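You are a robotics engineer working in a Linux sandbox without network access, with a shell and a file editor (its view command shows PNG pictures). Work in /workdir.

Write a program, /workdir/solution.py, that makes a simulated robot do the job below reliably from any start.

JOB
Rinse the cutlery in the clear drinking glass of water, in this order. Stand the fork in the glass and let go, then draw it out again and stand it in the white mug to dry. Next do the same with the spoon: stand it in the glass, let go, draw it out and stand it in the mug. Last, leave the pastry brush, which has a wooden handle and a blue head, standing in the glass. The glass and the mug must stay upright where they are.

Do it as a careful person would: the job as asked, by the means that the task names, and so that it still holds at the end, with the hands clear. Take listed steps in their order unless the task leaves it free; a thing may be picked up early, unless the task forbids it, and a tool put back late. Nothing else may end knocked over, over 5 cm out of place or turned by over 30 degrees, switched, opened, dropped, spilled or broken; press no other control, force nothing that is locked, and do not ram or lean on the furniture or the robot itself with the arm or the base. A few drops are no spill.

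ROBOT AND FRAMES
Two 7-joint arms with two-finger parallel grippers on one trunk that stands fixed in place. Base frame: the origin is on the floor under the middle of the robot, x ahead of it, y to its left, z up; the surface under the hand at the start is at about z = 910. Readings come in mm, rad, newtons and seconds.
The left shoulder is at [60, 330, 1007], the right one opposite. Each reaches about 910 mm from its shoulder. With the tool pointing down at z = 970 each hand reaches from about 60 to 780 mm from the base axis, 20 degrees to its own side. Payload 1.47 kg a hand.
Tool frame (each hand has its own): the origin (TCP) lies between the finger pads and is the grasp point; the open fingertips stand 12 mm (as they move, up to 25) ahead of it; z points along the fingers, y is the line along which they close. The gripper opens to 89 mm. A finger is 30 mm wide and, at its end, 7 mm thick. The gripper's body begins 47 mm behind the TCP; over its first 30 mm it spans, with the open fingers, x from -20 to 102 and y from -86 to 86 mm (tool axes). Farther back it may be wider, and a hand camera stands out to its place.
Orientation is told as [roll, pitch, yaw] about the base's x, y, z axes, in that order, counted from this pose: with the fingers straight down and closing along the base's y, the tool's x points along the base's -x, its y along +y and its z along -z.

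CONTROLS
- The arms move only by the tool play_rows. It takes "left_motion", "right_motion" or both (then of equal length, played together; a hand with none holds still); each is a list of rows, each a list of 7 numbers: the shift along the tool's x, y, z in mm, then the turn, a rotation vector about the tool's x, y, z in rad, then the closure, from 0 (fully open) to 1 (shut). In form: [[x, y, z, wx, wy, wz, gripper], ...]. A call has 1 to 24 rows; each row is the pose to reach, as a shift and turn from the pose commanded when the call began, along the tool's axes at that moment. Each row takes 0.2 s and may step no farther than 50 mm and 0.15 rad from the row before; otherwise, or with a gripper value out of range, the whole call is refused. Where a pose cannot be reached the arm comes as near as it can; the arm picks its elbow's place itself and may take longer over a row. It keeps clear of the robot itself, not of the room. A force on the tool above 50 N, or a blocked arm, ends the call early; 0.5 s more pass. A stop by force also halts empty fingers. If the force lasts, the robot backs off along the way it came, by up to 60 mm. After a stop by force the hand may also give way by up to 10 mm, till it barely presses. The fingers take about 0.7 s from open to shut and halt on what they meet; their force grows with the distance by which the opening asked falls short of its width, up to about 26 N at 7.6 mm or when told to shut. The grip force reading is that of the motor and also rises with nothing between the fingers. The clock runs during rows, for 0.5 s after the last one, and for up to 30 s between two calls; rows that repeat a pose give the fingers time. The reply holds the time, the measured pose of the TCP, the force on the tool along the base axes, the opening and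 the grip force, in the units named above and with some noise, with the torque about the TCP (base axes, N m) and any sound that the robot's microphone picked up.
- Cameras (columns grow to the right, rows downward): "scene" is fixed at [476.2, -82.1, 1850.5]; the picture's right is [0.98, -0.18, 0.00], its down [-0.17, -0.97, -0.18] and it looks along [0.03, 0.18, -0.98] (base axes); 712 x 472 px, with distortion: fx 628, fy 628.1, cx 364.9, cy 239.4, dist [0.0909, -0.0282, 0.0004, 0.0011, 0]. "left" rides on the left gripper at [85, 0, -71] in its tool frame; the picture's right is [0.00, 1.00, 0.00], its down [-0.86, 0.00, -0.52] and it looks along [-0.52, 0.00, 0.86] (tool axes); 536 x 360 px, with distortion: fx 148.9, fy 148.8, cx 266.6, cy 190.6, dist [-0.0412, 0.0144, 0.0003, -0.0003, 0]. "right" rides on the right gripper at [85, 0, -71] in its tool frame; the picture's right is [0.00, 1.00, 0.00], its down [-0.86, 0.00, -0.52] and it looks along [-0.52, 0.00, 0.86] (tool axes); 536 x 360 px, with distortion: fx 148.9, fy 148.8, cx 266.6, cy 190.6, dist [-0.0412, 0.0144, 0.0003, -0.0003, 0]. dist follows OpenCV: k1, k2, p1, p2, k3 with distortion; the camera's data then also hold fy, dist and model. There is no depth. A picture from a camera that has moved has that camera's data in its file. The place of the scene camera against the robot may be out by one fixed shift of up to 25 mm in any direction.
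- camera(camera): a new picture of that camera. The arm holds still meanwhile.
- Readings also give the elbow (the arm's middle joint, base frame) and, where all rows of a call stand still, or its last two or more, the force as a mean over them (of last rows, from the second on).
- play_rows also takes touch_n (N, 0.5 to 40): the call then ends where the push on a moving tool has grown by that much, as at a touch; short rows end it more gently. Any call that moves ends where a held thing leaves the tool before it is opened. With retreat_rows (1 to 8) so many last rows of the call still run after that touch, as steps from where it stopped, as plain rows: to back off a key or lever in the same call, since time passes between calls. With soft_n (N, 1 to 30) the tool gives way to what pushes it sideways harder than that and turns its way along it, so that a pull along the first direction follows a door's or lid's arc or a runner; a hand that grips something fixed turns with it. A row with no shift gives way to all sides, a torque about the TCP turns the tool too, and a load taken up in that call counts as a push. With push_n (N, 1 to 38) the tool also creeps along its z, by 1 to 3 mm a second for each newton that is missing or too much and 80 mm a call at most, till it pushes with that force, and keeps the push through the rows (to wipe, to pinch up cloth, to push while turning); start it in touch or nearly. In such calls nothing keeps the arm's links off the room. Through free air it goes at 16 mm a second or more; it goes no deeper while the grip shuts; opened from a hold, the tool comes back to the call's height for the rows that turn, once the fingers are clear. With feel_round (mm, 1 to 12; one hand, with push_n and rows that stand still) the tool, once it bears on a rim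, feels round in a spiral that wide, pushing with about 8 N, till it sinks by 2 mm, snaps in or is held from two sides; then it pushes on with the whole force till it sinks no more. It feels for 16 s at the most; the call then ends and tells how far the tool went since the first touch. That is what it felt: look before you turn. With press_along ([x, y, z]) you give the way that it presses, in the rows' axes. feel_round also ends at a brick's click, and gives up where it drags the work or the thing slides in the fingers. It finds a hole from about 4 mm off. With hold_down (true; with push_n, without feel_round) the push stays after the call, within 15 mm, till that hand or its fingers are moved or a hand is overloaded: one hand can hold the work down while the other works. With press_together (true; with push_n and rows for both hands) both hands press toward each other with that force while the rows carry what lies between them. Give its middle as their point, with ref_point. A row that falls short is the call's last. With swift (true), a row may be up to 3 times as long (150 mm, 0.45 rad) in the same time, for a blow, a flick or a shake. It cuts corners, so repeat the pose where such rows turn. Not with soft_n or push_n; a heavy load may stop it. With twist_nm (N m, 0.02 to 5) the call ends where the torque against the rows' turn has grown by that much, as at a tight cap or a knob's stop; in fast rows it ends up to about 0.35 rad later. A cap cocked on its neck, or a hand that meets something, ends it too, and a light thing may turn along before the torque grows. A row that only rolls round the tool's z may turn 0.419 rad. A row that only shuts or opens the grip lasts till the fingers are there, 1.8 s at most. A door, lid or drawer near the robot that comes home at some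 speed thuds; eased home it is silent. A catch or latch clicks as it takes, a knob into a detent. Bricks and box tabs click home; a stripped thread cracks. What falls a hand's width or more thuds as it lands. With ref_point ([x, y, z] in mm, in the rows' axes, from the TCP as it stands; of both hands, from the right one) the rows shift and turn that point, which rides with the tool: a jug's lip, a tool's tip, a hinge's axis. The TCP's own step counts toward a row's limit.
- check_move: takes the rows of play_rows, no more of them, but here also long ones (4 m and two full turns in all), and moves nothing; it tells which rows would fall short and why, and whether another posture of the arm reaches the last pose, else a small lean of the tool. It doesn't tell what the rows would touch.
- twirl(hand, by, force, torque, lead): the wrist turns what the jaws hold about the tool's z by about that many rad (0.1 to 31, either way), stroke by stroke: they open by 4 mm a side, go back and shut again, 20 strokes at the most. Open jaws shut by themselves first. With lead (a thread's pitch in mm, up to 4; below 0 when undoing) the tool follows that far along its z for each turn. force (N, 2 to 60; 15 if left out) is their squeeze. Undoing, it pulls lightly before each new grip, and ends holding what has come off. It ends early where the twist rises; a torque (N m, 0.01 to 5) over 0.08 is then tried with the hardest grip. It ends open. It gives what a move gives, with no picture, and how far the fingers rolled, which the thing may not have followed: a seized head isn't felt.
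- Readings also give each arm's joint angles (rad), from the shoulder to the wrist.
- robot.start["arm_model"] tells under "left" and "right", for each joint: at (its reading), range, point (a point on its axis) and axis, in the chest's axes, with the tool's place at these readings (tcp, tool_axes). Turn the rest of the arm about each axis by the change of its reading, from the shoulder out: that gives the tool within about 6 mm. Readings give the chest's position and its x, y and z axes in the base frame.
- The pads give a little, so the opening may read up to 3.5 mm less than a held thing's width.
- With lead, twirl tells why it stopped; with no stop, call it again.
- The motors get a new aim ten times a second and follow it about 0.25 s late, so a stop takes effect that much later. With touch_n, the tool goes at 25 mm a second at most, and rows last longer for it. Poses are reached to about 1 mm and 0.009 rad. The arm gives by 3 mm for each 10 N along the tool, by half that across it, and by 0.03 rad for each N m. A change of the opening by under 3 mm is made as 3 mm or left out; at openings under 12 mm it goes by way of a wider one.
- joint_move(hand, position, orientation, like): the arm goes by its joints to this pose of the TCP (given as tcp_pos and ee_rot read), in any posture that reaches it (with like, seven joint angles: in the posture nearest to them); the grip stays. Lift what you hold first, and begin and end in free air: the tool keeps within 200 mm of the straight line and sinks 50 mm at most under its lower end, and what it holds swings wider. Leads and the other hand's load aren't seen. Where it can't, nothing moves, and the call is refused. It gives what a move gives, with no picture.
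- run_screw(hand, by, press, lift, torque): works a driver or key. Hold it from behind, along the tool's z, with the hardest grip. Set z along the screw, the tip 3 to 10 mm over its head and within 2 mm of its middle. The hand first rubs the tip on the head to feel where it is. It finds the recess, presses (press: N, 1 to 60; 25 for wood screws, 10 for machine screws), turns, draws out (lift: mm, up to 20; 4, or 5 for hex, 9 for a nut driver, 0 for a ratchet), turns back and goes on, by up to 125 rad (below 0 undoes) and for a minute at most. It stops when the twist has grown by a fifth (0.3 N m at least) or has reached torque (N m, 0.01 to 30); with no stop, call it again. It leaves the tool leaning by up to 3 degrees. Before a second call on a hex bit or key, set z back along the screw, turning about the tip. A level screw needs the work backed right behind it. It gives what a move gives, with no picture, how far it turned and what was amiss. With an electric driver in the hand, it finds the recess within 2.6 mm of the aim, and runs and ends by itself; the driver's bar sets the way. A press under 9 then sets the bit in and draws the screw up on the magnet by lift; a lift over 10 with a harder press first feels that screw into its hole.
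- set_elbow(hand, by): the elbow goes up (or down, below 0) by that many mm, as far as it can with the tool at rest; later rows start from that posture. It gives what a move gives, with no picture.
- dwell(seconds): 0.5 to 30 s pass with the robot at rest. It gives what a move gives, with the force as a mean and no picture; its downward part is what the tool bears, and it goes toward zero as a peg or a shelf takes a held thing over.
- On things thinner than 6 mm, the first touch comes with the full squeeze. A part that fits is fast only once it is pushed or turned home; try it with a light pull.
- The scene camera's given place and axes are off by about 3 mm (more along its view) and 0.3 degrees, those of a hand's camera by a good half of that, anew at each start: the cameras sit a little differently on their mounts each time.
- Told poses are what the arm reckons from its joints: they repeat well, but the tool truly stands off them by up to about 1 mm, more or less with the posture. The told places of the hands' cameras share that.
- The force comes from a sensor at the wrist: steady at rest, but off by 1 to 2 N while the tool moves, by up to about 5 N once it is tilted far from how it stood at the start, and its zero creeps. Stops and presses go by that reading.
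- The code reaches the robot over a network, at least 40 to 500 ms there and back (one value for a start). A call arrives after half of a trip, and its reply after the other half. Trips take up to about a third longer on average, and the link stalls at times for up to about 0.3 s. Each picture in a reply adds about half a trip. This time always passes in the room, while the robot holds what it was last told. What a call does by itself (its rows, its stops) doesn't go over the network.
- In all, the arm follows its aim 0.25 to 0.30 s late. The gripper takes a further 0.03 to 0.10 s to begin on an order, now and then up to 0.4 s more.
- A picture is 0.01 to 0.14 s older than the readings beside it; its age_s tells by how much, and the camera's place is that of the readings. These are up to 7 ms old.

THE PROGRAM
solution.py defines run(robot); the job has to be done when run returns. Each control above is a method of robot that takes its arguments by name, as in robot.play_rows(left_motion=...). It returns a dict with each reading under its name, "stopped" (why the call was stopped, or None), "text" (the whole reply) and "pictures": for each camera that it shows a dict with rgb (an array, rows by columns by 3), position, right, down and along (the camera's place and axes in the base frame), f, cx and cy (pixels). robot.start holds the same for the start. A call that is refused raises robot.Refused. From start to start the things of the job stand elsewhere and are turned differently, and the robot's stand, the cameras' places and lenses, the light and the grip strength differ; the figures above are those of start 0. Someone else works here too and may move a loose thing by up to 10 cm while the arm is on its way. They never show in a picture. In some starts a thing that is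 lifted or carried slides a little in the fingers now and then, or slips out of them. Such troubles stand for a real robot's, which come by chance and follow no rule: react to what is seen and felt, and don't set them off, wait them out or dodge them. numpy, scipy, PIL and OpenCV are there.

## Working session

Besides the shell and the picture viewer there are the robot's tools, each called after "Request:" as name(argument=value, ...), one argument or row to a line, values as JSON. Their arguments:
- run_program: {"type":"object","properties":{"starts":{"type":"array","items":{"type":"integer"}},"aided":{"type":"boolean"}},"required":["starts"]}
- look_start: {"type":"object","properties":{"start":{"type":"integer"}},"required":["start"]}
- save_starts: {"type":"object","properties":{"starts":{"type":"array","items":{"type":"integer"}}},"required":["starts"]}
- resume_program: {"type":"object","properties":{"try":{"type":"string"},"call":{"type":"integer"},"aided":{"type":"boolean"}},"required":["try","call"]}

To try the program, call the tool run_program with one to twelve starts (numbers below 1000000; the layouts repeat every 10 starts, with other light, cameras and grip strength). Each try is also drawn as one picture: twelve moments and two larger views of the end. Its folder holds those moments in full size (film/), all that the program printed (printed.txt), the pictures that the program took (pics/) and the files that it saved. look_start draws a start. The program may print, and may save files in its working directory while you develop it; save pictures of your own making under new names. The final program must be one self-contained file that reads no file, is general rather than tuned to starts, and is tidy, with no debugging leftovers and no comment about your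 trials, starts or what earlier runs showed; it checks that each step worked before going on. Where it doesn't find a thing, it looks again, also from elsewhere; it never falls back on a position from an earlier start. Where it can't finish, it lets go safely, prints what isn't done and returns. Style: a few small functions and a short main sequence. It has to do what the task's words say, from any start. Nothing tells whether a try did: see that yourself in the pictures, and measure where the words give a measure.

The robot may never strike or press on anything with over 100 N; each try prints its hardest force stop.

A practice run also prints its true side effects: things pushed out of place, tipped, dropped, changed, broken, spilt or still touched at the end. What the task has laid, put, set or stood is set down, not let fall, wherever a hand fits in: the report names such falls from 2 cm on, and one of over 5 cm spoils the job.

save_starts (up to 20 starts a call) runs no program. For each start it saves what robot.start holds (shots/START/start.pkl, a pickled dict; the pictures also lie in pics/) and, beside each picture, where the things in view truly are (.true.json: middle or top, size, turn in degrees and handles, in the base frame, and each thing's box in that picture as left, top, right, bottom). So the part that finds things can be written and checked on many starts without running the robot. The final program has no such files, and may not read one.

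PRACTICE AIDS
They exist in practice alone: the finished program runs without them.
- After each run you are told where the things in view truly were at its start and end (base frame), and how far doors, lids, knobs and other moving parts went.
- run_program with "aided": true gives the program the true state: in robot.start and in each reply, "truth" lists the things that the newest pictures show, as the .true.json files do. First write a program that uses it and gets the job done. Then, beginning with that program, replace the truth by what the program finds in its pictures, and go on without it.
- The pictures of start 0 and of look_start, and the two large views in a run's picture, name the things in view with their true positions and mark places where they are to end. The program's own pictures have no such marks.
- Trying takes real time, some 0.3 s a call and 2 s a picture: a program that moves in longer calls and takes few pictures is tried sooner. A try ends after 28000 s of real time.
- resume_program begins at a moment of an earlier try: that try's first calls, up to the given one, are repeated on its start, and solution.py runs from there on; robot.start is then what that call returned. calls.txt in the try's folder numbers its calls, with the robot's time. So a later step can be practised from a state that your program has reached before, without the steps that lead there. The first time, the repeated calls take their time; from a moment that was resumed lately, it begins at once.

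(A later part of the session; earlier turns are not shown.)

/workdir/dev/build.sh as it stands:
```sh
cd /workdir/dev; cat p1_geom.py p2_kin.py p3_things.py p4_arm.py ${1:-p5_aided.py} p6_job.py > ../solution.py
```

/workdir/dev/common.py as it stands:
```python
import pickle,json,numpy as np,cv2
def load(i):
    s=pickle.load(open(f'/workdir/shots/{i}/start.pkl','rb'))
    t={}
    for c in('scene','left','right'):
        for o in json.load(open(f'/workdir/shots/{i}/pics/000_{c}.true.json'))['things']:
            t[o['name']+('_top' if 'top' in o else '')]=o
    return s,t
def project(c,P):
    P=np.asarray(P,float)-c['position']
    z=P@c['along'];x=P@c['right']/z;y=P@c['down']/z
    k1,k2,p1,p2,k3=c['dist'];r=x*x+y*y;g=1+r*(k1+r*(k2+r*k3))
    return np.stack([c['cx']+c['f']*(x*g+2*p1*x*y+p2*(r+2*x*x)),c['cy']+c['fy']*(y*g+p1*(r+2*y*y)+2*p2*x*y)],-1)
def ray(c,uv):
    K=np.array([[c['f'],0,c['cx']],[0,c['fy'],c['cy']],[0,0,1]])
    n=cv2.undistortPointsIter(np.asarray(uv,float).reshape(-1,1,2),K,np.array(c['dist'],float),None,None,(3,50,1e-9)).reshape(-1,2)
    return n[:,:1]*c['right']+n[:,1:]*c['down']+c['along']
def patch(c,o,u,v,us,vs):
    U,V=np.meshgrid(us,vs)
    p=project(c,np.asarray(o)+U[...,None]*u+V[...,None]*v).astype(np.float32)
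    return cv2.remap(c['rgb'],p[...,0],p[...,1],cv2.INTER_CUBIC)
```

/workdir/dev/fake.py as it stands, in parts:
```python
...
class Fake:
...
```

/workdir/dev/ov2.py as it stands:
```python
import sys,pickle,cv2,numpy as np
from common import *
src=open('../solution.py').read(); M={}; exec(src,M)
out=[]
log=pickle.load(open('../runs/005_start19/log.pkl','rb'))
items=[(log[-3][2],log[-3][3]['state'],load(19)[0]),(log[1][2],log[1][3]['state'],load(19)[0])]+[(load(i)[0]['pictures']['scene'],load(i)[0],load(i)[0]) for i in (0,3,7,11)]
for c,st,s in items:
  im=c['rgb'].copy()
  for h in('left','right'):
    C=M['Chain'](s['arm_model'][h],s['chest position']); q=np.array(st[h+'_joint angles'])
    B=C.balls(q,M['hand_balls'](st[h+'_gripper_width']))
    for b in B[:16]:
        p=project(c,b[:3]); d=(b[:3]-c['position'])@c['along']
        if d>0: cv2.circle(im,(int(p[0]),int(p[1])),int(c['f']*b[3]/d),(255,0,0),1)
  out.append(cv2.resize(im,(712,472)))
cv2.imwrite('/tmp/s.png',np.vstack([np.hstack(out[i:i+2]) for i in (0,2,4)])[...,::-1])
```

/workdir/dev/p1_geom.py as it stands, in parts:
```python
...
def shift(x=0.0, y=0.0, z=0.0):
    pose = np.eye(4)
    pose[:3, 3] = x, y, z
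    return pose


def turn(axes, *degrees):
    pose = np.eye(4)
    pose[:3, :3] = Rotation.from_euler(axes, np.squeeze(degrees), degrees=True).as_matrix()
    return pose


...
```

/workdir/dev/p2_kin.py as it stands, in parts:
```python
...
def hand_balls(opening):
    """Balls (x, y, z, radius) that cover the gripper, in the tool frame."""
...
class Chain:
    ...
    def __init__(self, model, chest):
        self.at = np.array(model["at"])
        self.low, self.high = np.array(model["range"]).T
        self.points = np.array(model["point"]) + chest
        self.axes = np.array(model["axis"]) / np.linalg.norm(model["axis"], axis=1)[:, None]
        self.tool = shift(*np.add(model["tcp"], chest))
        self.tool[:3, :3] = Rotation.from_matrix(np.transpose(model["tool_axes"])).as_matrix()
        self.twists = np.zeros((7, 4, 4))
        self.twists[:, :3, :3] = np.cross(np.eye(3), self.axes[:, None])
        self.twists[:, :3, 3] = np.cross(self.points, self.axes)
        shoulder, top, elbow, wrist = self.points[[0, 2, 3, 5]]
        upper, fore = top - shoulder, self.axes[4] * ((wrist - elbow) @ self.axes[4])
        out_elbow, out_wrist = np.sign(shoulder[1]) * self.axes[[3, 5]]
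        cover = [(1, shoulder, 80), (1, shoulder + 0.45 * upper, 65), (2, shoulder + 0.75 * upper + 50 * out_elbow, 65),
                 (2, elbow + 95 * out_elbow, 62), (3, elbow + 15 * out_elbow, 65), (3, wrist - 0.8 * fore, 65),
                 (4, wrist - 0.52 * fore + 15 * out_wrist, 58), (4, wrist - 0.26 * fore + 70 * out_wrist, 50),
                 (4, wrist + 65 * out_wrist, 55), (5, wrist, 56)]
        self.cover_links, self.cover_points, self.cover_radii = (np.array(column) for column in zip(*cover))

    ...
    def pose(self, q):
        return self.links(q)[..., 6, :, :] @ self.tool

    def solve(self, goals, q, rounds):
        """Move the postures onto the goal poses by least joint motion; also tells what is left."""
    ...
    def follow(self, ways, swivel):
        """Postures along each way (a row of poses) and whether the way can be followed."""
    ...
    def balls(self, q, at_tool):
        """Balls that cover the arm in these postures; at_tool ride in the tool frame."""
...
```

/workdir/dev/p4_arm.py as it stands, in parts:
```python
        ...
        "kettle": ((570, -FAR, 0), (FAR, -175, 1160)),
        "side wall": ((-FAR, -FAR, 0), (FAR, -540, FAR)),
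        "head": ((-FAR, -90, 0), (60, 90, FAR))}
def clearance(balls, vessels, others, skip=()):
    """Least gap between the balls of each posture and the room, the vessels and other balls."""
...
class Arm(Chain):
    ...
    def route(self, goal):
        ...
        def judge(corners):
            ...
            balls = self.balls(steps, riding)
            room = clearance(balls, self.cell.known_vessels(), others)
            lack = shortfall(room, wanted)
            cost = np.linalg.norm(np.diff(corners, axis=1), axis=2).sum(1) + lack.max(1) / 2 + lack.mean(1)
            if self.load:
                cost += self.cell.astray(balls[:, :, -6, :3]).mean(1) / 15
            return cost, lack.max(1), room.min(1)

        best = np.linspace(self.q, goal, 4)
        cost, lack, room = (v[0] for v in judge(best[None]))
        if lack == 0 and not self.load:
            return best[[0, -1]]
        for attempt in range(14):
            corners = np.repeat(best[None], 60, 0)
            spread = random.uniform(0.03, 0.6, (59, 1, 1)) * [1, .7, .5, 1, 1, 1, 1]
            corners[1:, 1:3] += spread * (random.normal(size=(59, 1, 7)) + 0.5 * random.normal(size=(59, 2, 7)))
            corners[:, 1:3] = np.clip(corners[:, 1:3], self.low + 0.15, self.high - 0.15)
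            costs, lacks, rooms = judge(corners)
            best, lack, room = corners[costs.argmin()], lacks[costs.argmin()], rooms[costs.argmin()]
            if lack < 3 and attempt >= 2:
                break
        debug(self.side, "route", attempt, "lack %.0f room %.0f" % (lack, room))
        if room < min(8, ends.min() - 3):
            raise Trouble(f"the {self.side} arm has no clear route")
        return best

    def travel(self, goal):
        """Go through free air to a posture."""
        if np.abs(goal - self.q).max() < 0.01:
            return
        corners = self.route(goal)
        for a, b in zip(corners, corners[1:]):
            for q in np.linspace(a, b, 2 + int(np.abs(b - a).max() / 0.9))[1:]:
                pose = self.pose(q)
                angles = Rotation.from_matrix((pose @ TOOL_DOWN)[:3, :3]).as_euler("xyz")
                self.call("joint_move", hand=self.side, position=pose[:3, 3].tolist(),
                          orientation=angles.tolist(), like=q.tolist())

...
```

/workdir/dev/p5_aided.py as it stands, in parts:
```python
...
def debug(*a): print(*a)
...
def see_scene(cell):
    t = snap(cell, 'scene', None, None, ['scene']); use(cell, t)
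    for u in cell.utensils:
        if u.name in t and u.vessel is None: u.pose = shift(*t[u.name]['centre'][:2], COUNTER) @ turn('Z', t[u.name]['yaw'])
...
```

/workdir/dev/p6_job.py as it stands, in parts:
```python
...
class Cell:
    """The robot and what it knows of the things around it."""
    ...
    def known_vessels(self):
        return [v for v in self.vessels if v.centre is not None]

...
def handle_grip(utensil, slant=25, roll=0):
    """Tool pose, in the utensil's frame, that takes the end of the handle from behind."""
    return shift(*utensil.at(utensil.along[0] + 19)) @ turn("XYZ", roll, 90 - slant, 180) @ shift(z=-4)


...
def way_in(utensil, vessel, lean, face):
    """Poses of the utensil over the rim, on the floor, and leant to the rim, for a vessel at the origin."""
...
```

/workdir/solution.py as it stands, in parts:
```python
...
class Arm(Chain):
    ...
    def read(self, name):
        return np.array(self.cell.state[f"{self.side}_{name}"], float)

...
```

View /tmp/s.png

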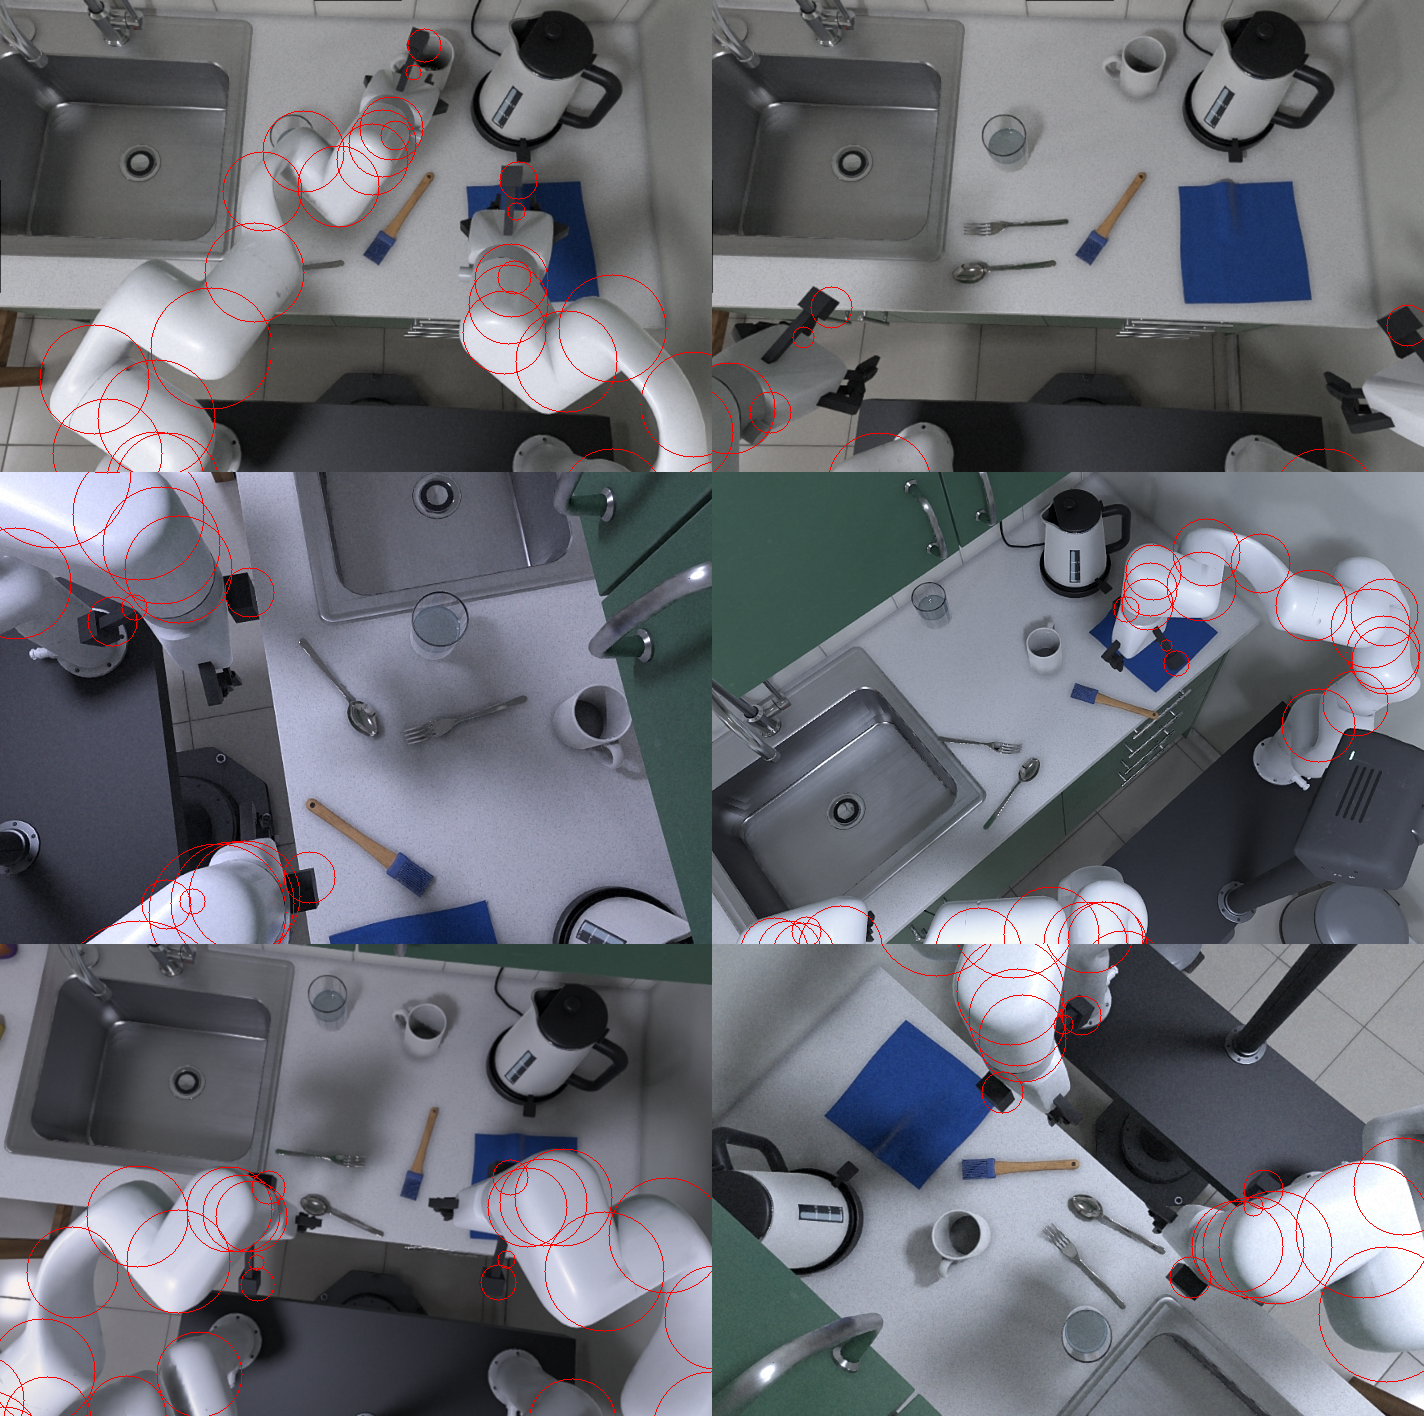

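```bash
cd /workdir/dev; python - <<'EOF'
s=open('p2_kin.py').read()
s=s.replace("(3, wrist - 0.8 * fore, 65),\n","(3, wrist - 0.8 * fore, 65),\n                 (3, wrist - 0.8 * fore + 85 * out_elbow, 55),\n")
open('p2_kin.py','w').write(s)
EOF
sh build.sh; python ov2.py; python - <<'EOF'
import pickle,numpy as np
from common import *
M={}; exec(open('../solution.py').read(),M)
log=pickle.load(open('../runs/005_start19/log.pkl','rb')); s=load(19)[0]
C=M['Chain'](s['arm_model']['right'],s['chest position'])
for q in (log[-3][3]['state']['right_joint angles'],log[1][3]['state']['right_joint angles'],s['right_joint angles']):
    B=C.balls(np.array(q),M['hand_balls'](40)); print((B[:,1]-B[:,3])[:11].round(), B[np.argmin(B[:,1]-B[:,3])].round())
for i in range(10):
    s,t=load(i); C=M['Chain'](s['arm_model']['right'],s['chest position']); B=C.balls(np.array(s['right_joint angles']),M['hand_balls'](40)); print(i,(B[:,1]-B[:,3]).min().round(), t.get('kettle',{}).get('centre'),[ (k,v.get('centre')) for k,v in t.items() if 'kettle' in k][:2])
EOF
```

```text
[-410. -433. -499. -525. -464. -401. -458. -344. -307. -258. -230.] [  24. -463. 1288.   62.]
[-410. -352. -369. -394. -323. -324. -392. -365. -439. -472. -413.] [  75. -417. 1372.   55.]
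[-410. -405. -451. -457. -397. -350. -407. -297. -278. -224. -174.] [ 127. -395. 1305.   62.]
0 -506.0 None [('kettle switch', [683.0, -304.0, 948.0])]
1 -567.0 None [('kettle switch', [633.0, -354.0, 948.0]), ('kettle lid', [743.0, -358.0, 1125.0])]
2 -455.0 None [('kettle switch', [633.0, -254.0, 948.0]), ('kettle lid', [743.0, -258.0, 1125.0])]
3 -470.0 [728.0, -282.0, 1024.0] [('kettle switch', [633.0, -254.0, 948.0]), ('kettle lid', [743.0, -258.0, 1125.0])]
4 -451.0 [678.0, -282.0, 1024.0] [('kettle lid', [693.0, -258.0, 1125.0]), ('kettle switch', [583.0, -254.0, 948.0])]
5 -474.0 None []
6 -526.0 [728.0, -332.0, 1024.0] [('kettle switch', [633.0, -304.0, 948.0]), ('kettle lid', [743.0, -308.0, 1125.0])]
7 -481.0 [728.0, -282.0, 1024.0] [('kettle switch', [633.0, -254.0, 948.0]), ('kettle lid', [743.0, -258.0, 1125.0])]
8 -525.0 None [('kettle switch', [683.0, -304.0, 948.0])]
9 -467.0 None [('kettle switch', [633.0, -254.0, 948.0]), ('kettle lid', [743.0, -258.0, 1125.0])]
```

View /tmp/s.png

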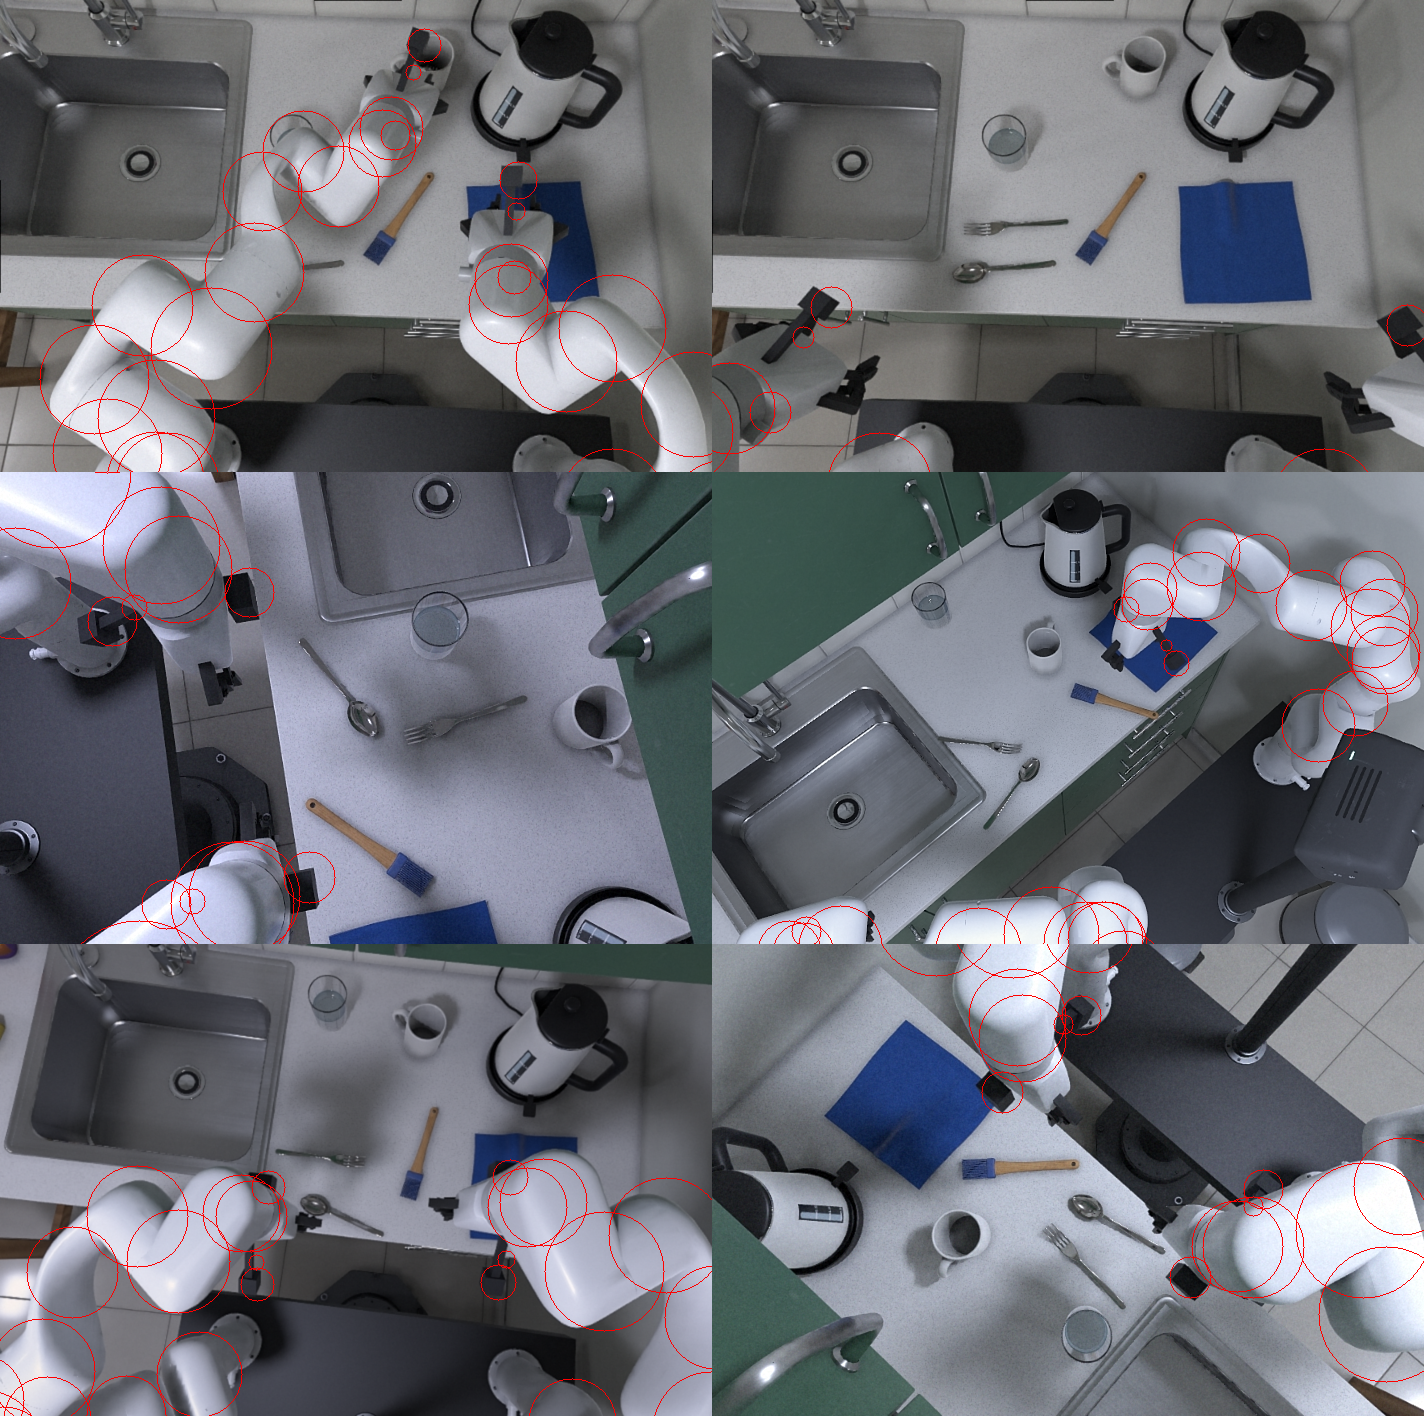

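```bash
cd /workdir/dev; cat > sheet.py <<'EOF'
import sys,pickle,cv2,numpy as np
log=pickle.load(open(sys.argv[1],'rb')); sel=sys.argv[2].split(',') ; sc=float(sys.argv[3]) if len(sys.argv)>3 else 1; nc=int(sys.argv[4]) if len(sys.argv)>4 else 3
ims=[]
for s in sel:
    for i,e in enumerate(log):
        r=s.split('-')
        if f'{e[0]}:{e[1]}'==s or e[0]==s or s=='all' or (r[0].isdigit() and int(r[0])<=i<=int(r[-1])):
            im=cv2.resize(e[2]['rgb'],(int(536*sc),int(360*sc)),interpolation=cv2.INTER_CUBIC); cv2.putText(im,f'{i} {e[0]}:{e[1]}',(5,15),0,.5,(255,255,0)); ims.append(im)
while len(ims)%nc: ims.append(ims[0]*0)
cv2.imwrite('/tmp/s.png',np.vstack([np.hstack(ims[i:i+nc]) for i in range(0,len(ims),nc)])[...,::-1])
EOF
python sheet.py ../runs/005_start19/log.pkl 2-13 1 3
```

```text
(no output)
```

View /tmp/s.png

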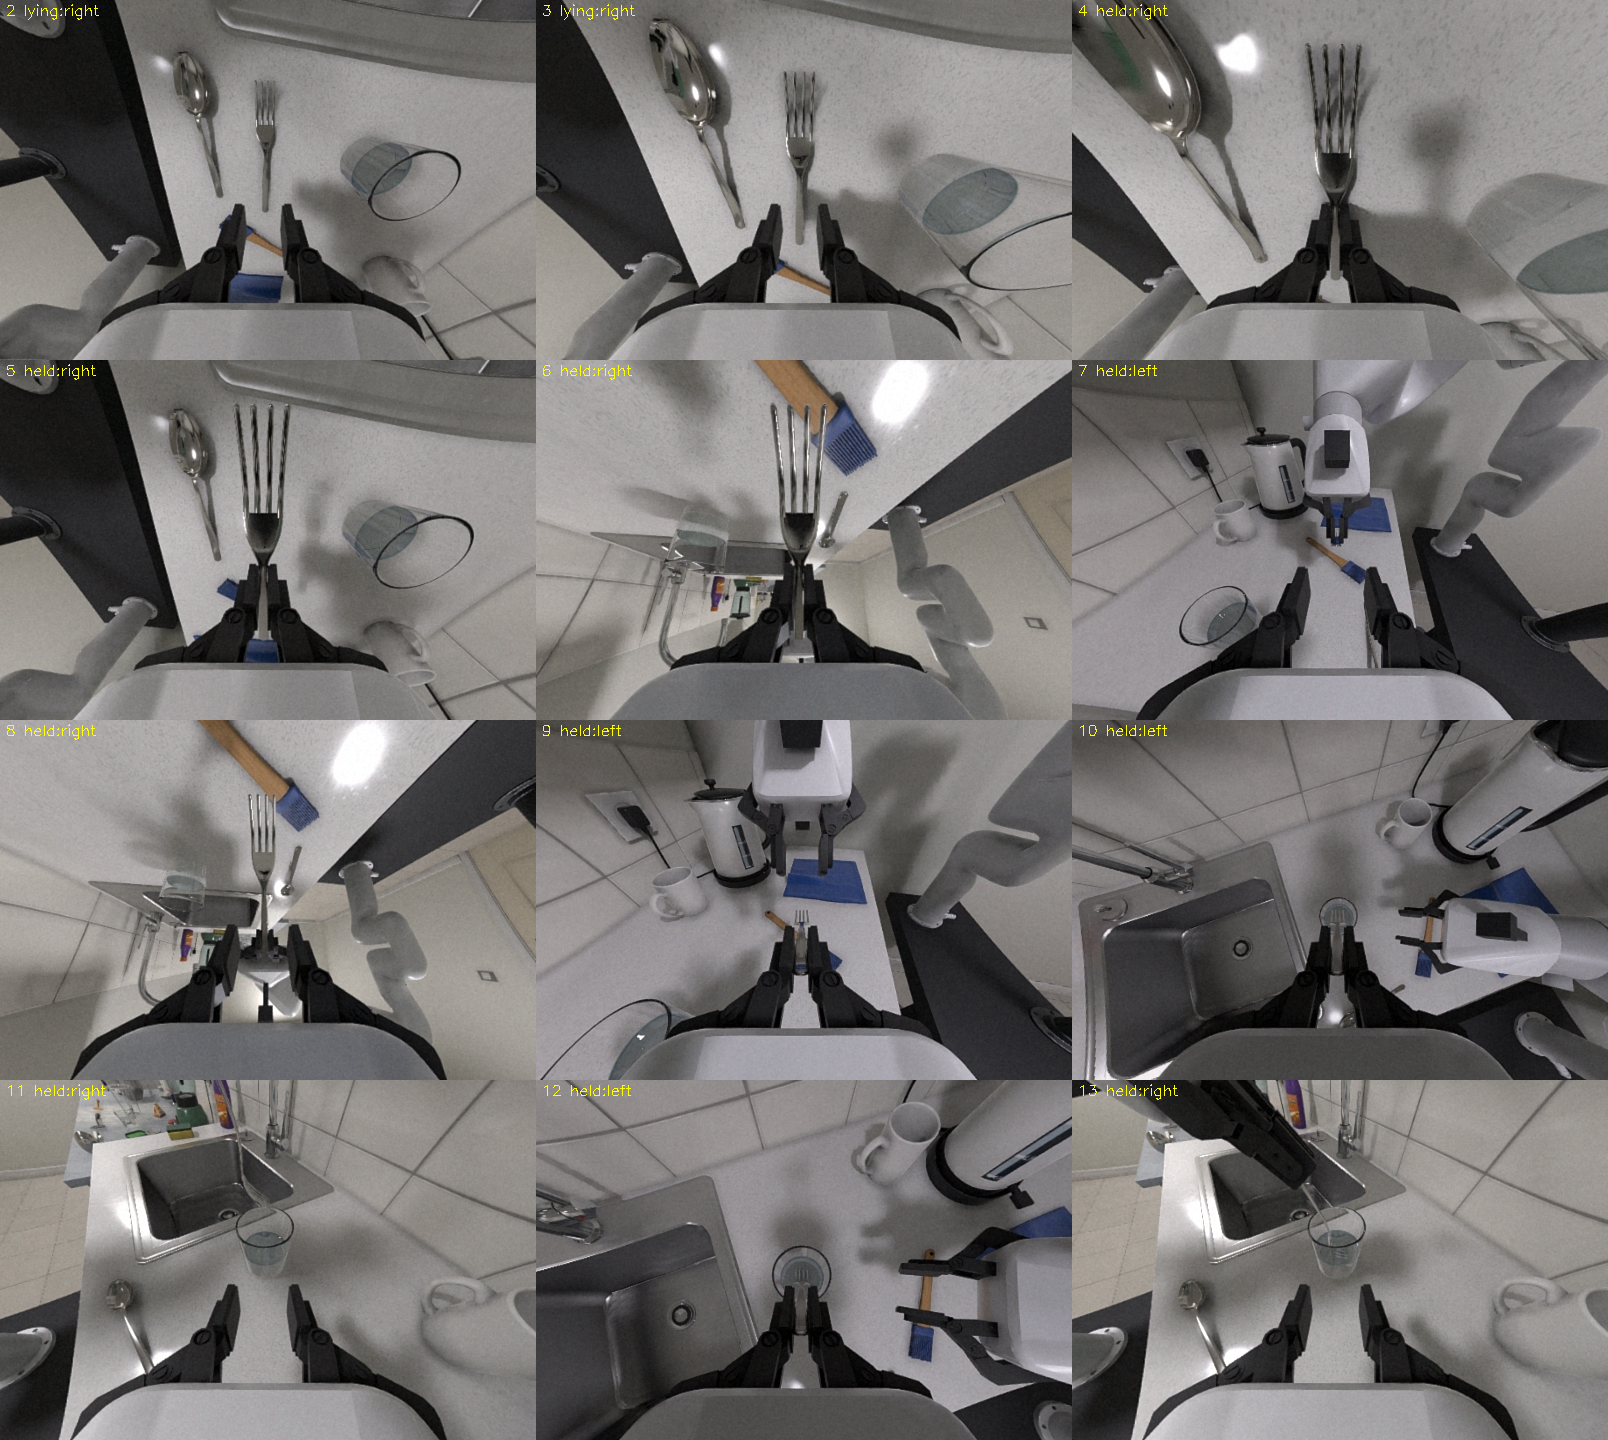

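```bash
cd /workdir/dev; cat > crop.py <<'EOF'
import sys,pickle,cv2,numpy as np
log=pickle.load(open(sys.argv[1],'rb')); sel=sys.argv[2].split(',') ; sc=float(sys.argv[3]); nc=int(sys.argv[4]); x0,y0,x1,y1=map(int,sys.argv[5].split(','))
ims=[]
for s in sel:
    for i,e in enumerate(log):
        r=s.split('-')
        if f'{e[0]}:{e[1]}'==s or e[0]==s or s=='all' or (r[0].isdigit() and int(r[0])<=i<=int(r[-1])):
            im=cv2.resize(e[2]['rgb'][y0:y1,x0:x1],None,fx=sc,fy=sc,interpolation=cv2.INTER_CUBIC); cv2.putText(im,f'{i} {e[0]}:{e[1]}',(5,15),0,.5,(255,255,0)); ims.append(im)
while len(ims)%nc: ims.append(ims[0]*0)
cv2.imwrite('/tmp/s.png',np.vstack([np.hstack(ims[i:i+nc]) for i in range(0,len(ims),nc)])[...,::-1])
EOF
python crop.py ../runs/005_start19/log.pkl 16-27 2 4 166,40,366,270
```

```text
(no output)
```

View /tmp/s.png

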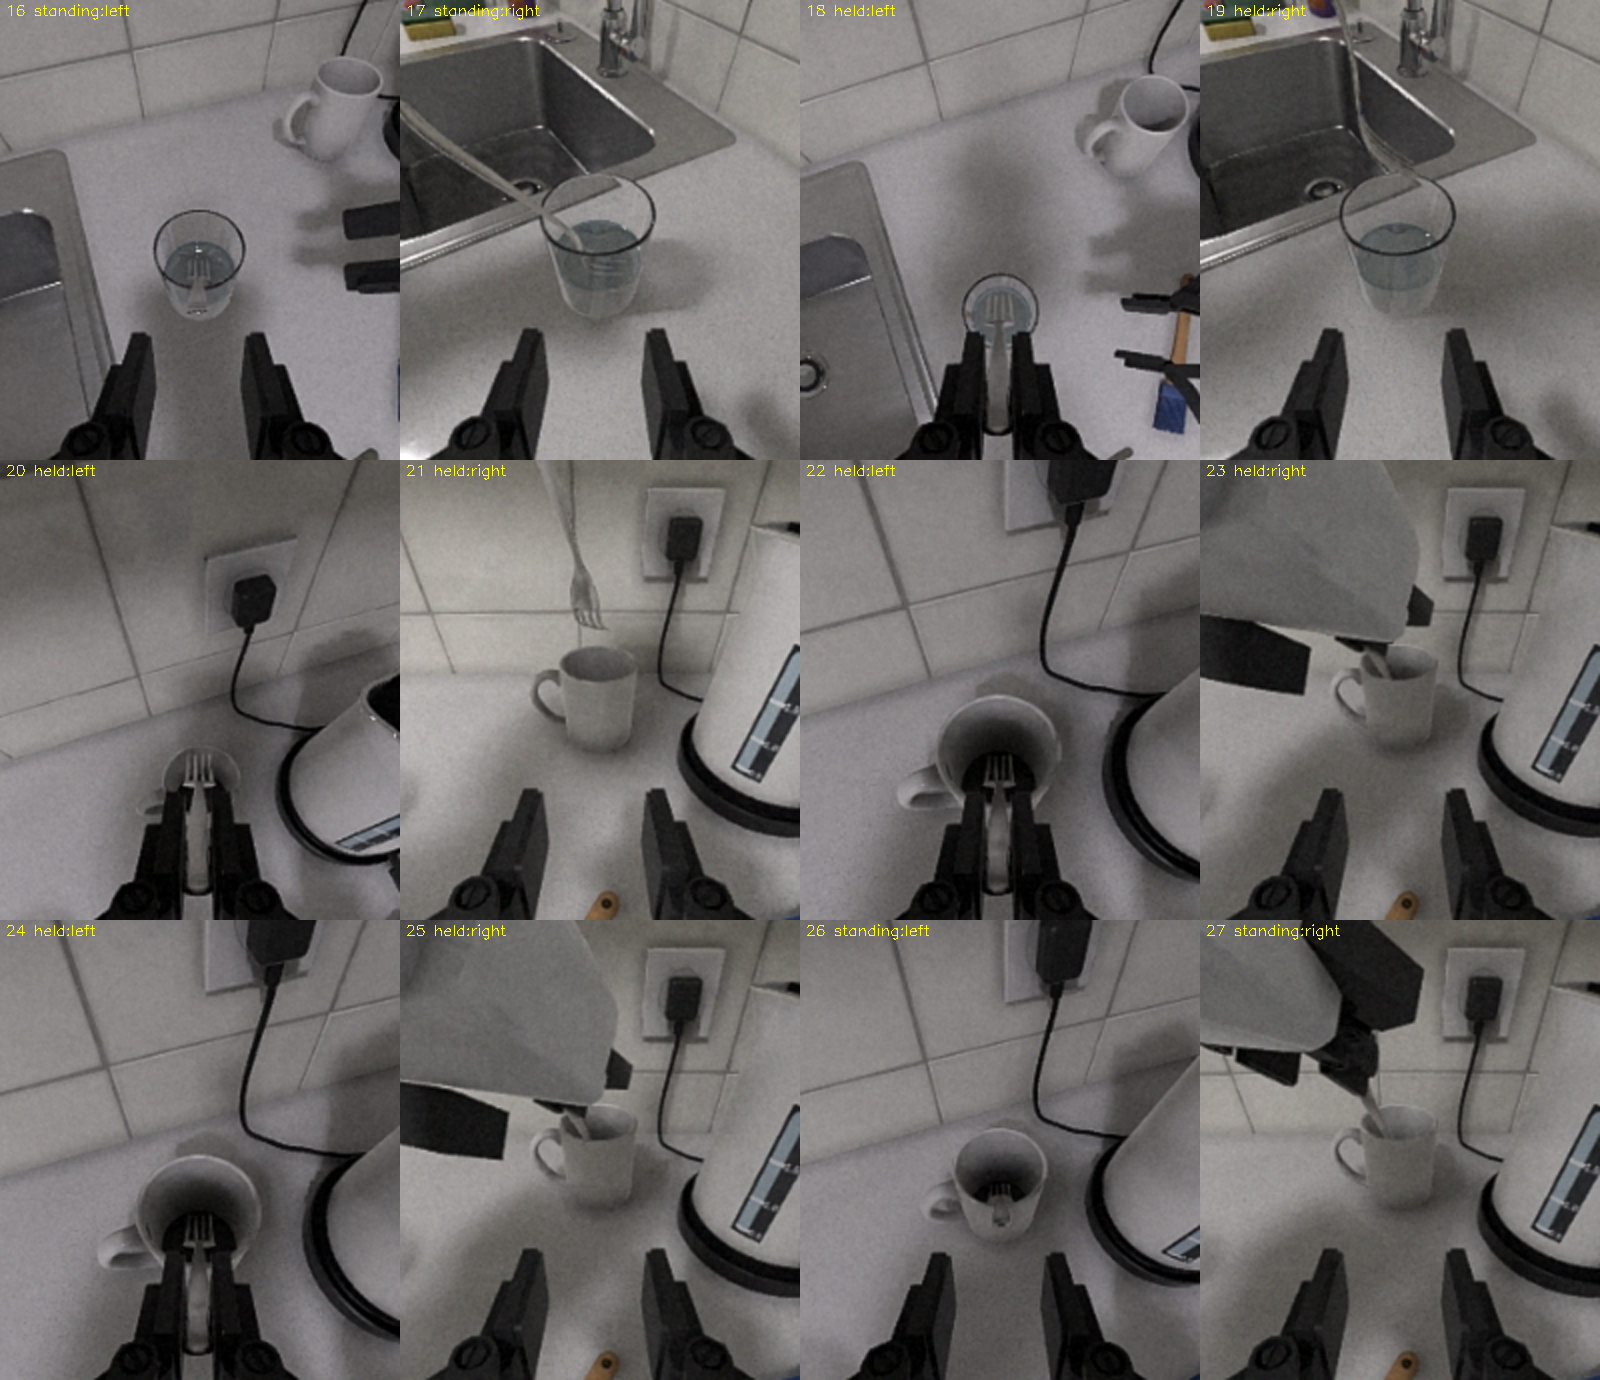

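```bash
cd /workdir/dev; sed -i 's/(FAR, -540, FAR)/(FAR, -518, FAR)/' p4_arm.py; sh build.sh; python fake.py 0 1 2 3 4 5 6 7 8 9 2>&1 | grep -E "==|not done|calls|detour|route .* room (-|[0-9]$)|room [0-9] " | cut -c1-150
```

```text
== start 0
left chose 160 of 216 cost 7.7 room 5 [ 0.42  0.35 -0.02  1.41 -0.07  0.48  0.1 ] [ 0.51  0.21 -0.14  1.9  -0.16  0.06  0.21]
right route 2 lack 0 room 2
calls 226 cpu 9.9
== start 1
right route 2 lack 0 room -49
detour the left arm's goal is not clear
detour the left arm's goal is not clear
calls 249 cpu 11.0
== start 2
detour the left arm's goal is not clear
calls 231 cpu 10.6
== start 3
left route 13 lack 21 room -4
detour the left arm has no clear route
left route 13 lack 23 room -2
not done: the left arm has no clear route
calls 42 cpu 4.7
== start 4
detour the left arm's goal is not clear
detour the left arm's goal is not clear
calls 228 cpu 10.1
== start 5
left route 13 lack 5 room 2
right route 3 lack 0 room 4
left route 13 lack 10 room 3
detour the left arm has no clear route
left route 13 lack 7 room 8
calls 241 cpu 15.6
== start 6
right route 2 lack 0 room -8
calls 231 cpu 12.2
== start 7
left chose 155 of 216 cost 7.2 room 9 [ 0.11  0.64  0.14  0.87  0.72  1.18 -1.15] [-0.04  0.47  0.21  1.38  0.93  1.   -1.5 ]
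left route 9 lack 0 room 9
left route 13 lack 4 room 9
calls 233 cpu 13.7
== start 8
right route 2 lack 0 room -7
left chose 155 of 216 cost 7.2 room 9 [ 0.17  0.59  0.14  0.95  0.71  1.1  -1.12] [ 0.03  0.43  0.22  1.44  0.94  0.92 -1.48]
left route 13 lack 0 room 9
calls 227 cpu 14.2
== start 9
left chose 160 of 216 cost 7.7 room 5 [ 0.59  0.46 -0.07  1.25 -0.24  0.55  0.34] [ 0.81  0.3  -0.33  1.76 -0.46  0.15  0.62]
calls 235 cpu 10.2
```

```bash
cd /workdir/dev; python - <<'EOF'
s=open('p4_arm.py').read()
a=s.index("        best = np.linspace(self.q, goal, 4)\n")
b=s.index("        debug(self.side, \"route\"")
s=s[:a]+'''        best = np.linspace(self.q, goal, 4)
        cost, lack, room = (v[0] for v in judge(best[None]))
        if lack == 0 and not self.load:
            return best[[0, -1]]
        for attempt in range(20):
            corners = np.repeat(best[None], 50, 0)
            corners[1:, 1:3] = np.clip(self.jostled(best[1:3], 49), self.low + 0.15, self.high - 0.15)
            costs, lacks, rooms = judge(corners)
            best, lack, room = corners[costs.argmin()], lacks[costs.argmin()], rooms[costs.argmin()]
            if lack < 3 and attempt >= 3:
                break
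'''+s[b:]
s=s.replace('''    def travel(self, goal):''','''    def jostled(self, postures, count):
        """Random variants of a pair of postures, some joints turned and the tool shifted."""
        random = self.cell.random

        def noise(size, spread):
            return spread * random.random((count, 1, 1)) ** 2 * (random.normal(size=(count, 1, size)) + 0.7 * random.normal(size=(count, 2, size)))

        q = (postures + noise(7, 0.5)).reshape(-1, 7)
        goals = self.pose(q)
        goals[:, :3, 3] = (self.pose(postures)[:, :3, 3] + noise(3, 120)).reshape(-1, 3)
        return self.solve(goals, q, 3)[0].reshape(count, 2, 7)

    def travel(self, goal):''')
open('p4_arm.py','w').write(s)
EOF
sh build.sh; python fake.py 0 1 2 3 4 5 6 7 8 9 2>&1 | grep -E "==|not done|calls|detour|route .* room (-|[0-9]$)|room [0-9] |route 19" | cut -c1-150
```

```text
== start 0
left chose 160 of 216 cost 7.7 room 5 [ 0.42  0.35 -0.02  1.41 -0.07  0.48  0.1 ] [ 0.51  0.21 -0.14  1.9  -0.16  0.06  0.21]
right route 3 lack 0 room 2
calls 229 cpu 9.4
== start 1
right route 3 lack 0 room -49
detour the left arm's goal is not clear
detour the left arm's goal is not clear
calls 250 cpu 11.6
== start 2
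detour the left arm's goal is not clear
calls 230 cpu 10.4
== start 3
not done: the left arm has no clear way
calls 212 cpu 10.0
== start 4
detour the left arm's goal is not clear
detour the left arm's goal is not clear
calls 238 cpu 9.6
== start 5
left route 11 lack 0 room 4
right route 3 lack 0 room 4
calls 241 cpu 11.4
== start 6
right route 3 lack 0 room -8
left route 19 lack 5 room 17
calls 231 cpu 12.1
== start 7
left chose 155 of 216 cost 7.2 room 9 [ 0.11  0.64  0.14  0.87  0.72  1.18 -1.15] [-0.04  0.47  0.21  1.38  0.93  1.   -1.5 ]
left route 3 lack 0 room 9
calls 238 cpu 10.5
== start 8
right route 3 lack 0 room -7
left chose 155 of 216 cost 7.2 room 9 [ 0.17  0.59  0.14  0.95  0.71  1.1  -1.12] [ 0.03  0.43  0.22  1.44  0.94  0.92 -1.48]
left route 3 lack 0 room 9
calls 235 cpu 10.9
== start 9
left chose 160 of 216 cost 7.7 room 5 [ 0.59  0.46 -0.07  1.25 -0.24  0.55  0.34] [ 0.81  0.3  -0.33  1.76 -0.46  0.15  0.62]
calls 240 cpu 10.2
```

```bash
cd /workdir/dev; python fake.py 3 | tail -8 | cut -c1-150; cat > heads.py <<'EOF'
import numpy as np
from fake import *
globals().update(M)
for i in range(10):
    f=Fake(i); cell=Cell(f); see_scene(cell); arm=cell.left
    print(i,'glass',cell.glass.centre,'mug',cell.mug.centre)
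    for vessel,u in ((cell.glass,cell.spoon),(cell.mug,cell.spoon)):
      for lean in (15,27):
        way=way_in(u,vessel,lean,0); H=range(-180,180,10)
        tools=shift(*vessel.centre)@np.array([turn('Z',h)@way for h in H])@handle_grip(u)
        tools = np.concatenate([shift(z=15) @ tools[:, :1], tools[:, 1:], tools[:, 2:] @ shift(z=-70)], 1)
        ok=np.zeros(36)
        for sw in(0,.5,-.5):
            P,fine=arm.follow(tools,sw); slack=np.minimum(P-arm.low,arm.high-P).min((1,2))
            room=clearance(arm.balls(P,hand_balls(36)),cell.known_vessels(),np.array([[0,0,0,1.]])).min(1)
            ok=np.maximum(ok,fine*(slack>.12)*(room>5)*(1+(room>25)*(slack>.3)*(P[...,3].min(1)>.7)))
        print('  %-6s'%vessel.name,lean,''.join(' .#'[int(v)]+('|' if h in(-100,-10,80) else '') for v,h in zip(ok,H)))
EOF
python heads.py
```

```text
  [59 0s] held pastry brush true [400.0, -72.0, 916.0] 30.0 0 [910.0, 921.0] mine [ 400.  -72. 1026.] 30 0 glass [862.0, 98.0, 922.0] mug [590.0, -24.
right chose 32 of 216 cost 2.0 room 32 [ 0.46 -0.07  0.04  1.94  0.74  1.14  1.62] [ 0.41 -0.11 -0.03  1.83  0.7   1.32  1.63]
right route 3 lack 0 room 30
  [61 0s] held pastry brush true [400.0, -72.0, 916.0] 30.0 0 [910.0, 921.0] mine [ 441.   36. 1074.] -80 40 glass [862.0, 98.0, 922.0] mug [590.0, -2
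handed 9.0 [0. 0. 0.] [0. 0. 0.]
  [63 0s] held pastry brush true [400.0, -72.0, 916.0] 30.0 0 [910.0, 921.0] mine [ 441.   36. 1074.] -80 40 glass [862.0, 98.0, 922.0] mug [590.0, -2
not done: the left arm has no clear way
calls 212 cpu 9.7
0 glass [635. 186.] mug [820.  17.]
  glass  15          |     .###|####.    |         
  glass  27          |   ######|######.  |         
  mug    15          |         |         |         
  mug    27          |   ....##|##.      |         
1 glass [558. 123.] mug [ 579. -134.]
  glass  15          |   ######|#######  |         
  glass  27          |.########|######## |         
  mug    15          |   .###..|..       |         
  mug    27         .|.########|##.      |         
2 glass [672. 132.] mug [619. -39.]
  glass  15          |       ..|...      |         
  glass  27          |   ######|#####.   |         
  mug    15          |     ####|###.     |         
  mug    27         .|..#######|####     |         
3 glass [862.  98.] mug [590. -24.]
  glass  15          |         |         |         
  glass  27          |     ....|...      |         
  mug    15          |    #####|####     |         
  mug    27         .|.########|#####    |         
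4 glass [683. 142.] mug [578. -37.]
  glass  15          |        .|..       |         
  glass  27          |   .#####|#####.   |         
  mug    15          |   .#####|####     |         
  mug    27         .|.########|#####    |         
5 glass [759.  -8.] mug [627.  40.]
  glass  15          |         |         |         
  glass  27          |   ..####|###      |         
  mug    15          |     .###|####.    |         
  mug    27          | .#######|#####.   |         
6 glass [818. 139.] mug [713. -82.]
  glass  15          |         |         |         
  glass  27          |     ..##|###.     |         
  mug    15          |         |         |         
  mug    27          | ...#####|#        |         
7 glass [809. 189.] mug [771. -18.]
  glass  15          |         |         |         
  glass  27          |      .##|###..    |         
  mug    15          |         |         |         
  mug    27          |  ...####|##.      |         
8 glass [821. 144.] mug [755. -57.]
  glass  15          |         |         |         
  glass  27          |     ..##|###.     |         
  mug    15          |         |         |         
  mug    27          |  ...####|#.       |         
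9 glass [635. 173.] mug [800. -76.]
  glass  15          |     .###|####.    |         
  glass  27          |   ######|######.. |         
  mug    15          |         |         |         
  mug    27          |   ...###|#        |         
```

```bash
cd /workdir/dev; cat > heads.py <<'EOF'
import numpy as np
from fake import *
globals().update(M)
for i in range(10):
    f=Fake(i); cell=Cell(f); see_scene(cell); arm=cell.left
    print(i,'glass',cell.glass.centre,'mug',cell.mug.centre)
    for vessel,u in ((cell.glass,cell.spoon),(cell.mug,cell.spoon)):
      line='  %-6s'%vessel.name
      for lean,slant in ((15,25),(15,40),(15,55),(25,25),(25,40),(25,55)):
        way=way_in(u,vessel,lean,0); H=range(-110,90,10)
        tools=shift(*vessel.centre)@np.array([turn('Z',h)@way for h in H])@handle_grip(u,slant)
        tools = np.concatenate([shift(z=15) @ tools[:, :1], tools[:, 1:], tools[:, 2:] @ shift(z=-70)], 1)
        ok=np.zeros(len(H))
        for sw in(0,.5,-.5):
            P,fine=arm.follow(tools,sw); slack=np.minimum(P-arm.low,arm.high-P).min((1,2))
            room=clearance(arm.balls(P,hand_balls(36)),cell.known_vessels(),np.array([[0,0,0,1.]])).min(1)
            ok=np.maximum(ok,fine*(slack>.12)*(room>5)*(1+(room>25)*(slack>.3)*(P[...,3].min(1)>.7)))
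        line+='[%d/%d '%(lean,slant)+''.join(' .#'[int(v)]+('|' if h in(-10,) else '') for v,h in zip(ok,H))+']'
      print(line)
EOF
python heads.py
```

```text
0 glass [635. 186.] mug [820.  17.]
  glass [15/25        .###|####.    ][15/40      ####..|######.  ][15/55      ####..|#######. ][25/25      ######|######.  ][25/40      #####.|#######. ][25/55      ####..|#######. ]
  mug   [15/25            |         ][15/40         ...|..       ][15/55          .#|###      ][25/25          ..|..       ][25/40       #####|###      ][25/55           #|###      ]
1 glass [558. 123.] mug [ 579. -134.]
  glass [15/25      ######|#######  ][15/40   .######.#|######## ][15/55   .####.. .|.####### ][25/25   ..#######|######## ][25/40   .######.#|######## ][25/55   .####.. .|.####### ]
  mug   [15/25      .###..|..       ][15/40   .######..|...      ][15/55 ..  .#. #..|...      ][25/25    .#######|#..      ][25/40 ####### ###|#..      ][25/55 ..  .#.#.##|#...     ]
2 glass [672. 132.] mug [619. -39.]
  glass [15/25          ..|...      ][15/40      ##### |#####.   ][15/55      #####.|#####.   ][25/25      .#####|#####.   ][25/40      ######|######.  ][25/55      ######|#####.   ]
  mug   [15/25        ####|###.     ][15/40    .###  ##|####     ][15/55    .###.###|####.    ][25/25    ..######|####     ][25/40    ########|####.    ][25/55    .###..##|####.    ]
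3 glass [862.  98.] mug [590. -24.]
  glass [15/25            |         ][15/40        ....|..       ][15/55        .###|#.       ][25/25            |         ][25/40        .###|###.     ][25/55        .#.#|#.       ]
  mug   [15/25       #####|####     ][15/40   .########|#####    ][15/55    ####.###|#####    ][25/25    .#######|#####    ][25/40   .########|#####    ][25/55    ########|#####.   ]
4 glass [683. 142.] mug [578. -37.]
  glass [15/25           .|..       ][15/40      .#### |####.    ][15/55      .#####|####.    ][25/25      .#####|####..   ][25/40      .#####|#####..  ][25/55      .#####|####.    ]
  mug   [15/25      .#####|####     ][15/40   .########|#####    ][15/55   .########|#####    ][25/25    .#######|####.    ][25/40   .########|#####    ][25/55   .########|#####    ]
5 glass [759.  -8.] mug [627.  40.]
  glass [15/25            |         ][15/40      ......|...      ][15/55      ##.   |.##      ][25/25       ...##|##.      ][25/40      ###...|###      ][25/55      ##.   |.##      ]
  mug   [15/25        .###|####.    ][15/40    .#####.#|#####.   ][15/55    ########|######   ][25/25     .######|#####.   ][25/40    ########|######   ][25/55    ######.#|######   ]
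6 glass [818. 139.] mug [713. -82.]
  glass [15/25            |         ][15/40        ....|....     ][15/55         #.#|#####    ][25/25         ...|....     ][25/40        .###|#####    ][25/55         #.#|#####    ]
  mug   [15/25            |         ][15/40      .#####|#        ][15/55    .#######|#        ][25/25      ...###|#        ][25/40   .########|#        ][25/55    .###.###|#        ]
7 glass [809. 189.] mug [771. -18.]
  glass [15/25            |         ][15/40         ..#|##..     ][15/55         ..#|.####.   ][25/25         ...|....     ][25/40         .##|#####.   ][25/55         ..#|.####.   ]
  mug   [15/25            |         ][15/40        .###|...      ][15/55      ######|##.      ][25/25        ....|#..      ][25/40      ######|##.      ][25/55      ###..#|##.      ]
8 glass [821. 144.] mug [755. -57.]
  glass [15/25            |         ][15/40         ...|....     ][15/55         #.#|#####    ][25/25          ..|...      ][25/40         ###|#####    ][25/55         #.#|#####    ]
  mug   [15/25            |         ][15/40       ..###|..       ][15/55     .####.#|#.       ][25/25        ...#|#.       ][25/40     .######|#.       ][25/55     .####.#|#.       ]
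9 glass [635. 173.] mug [800. -76.]
  glass [15/25        .###|####.    ][15/40     .####..|######.  ][15/55      ####..|#######. ][25/25      ######|######.  ][25/40     .####..|#######. ][25/55      ####..|#######. ]
  mug   [15/25            |         ][15/40         ...|.        ][15/55       .#.##|#        ][25/25         ...|.        ][25/40     #######|#        ][25/55       .#..#|#        ]
```

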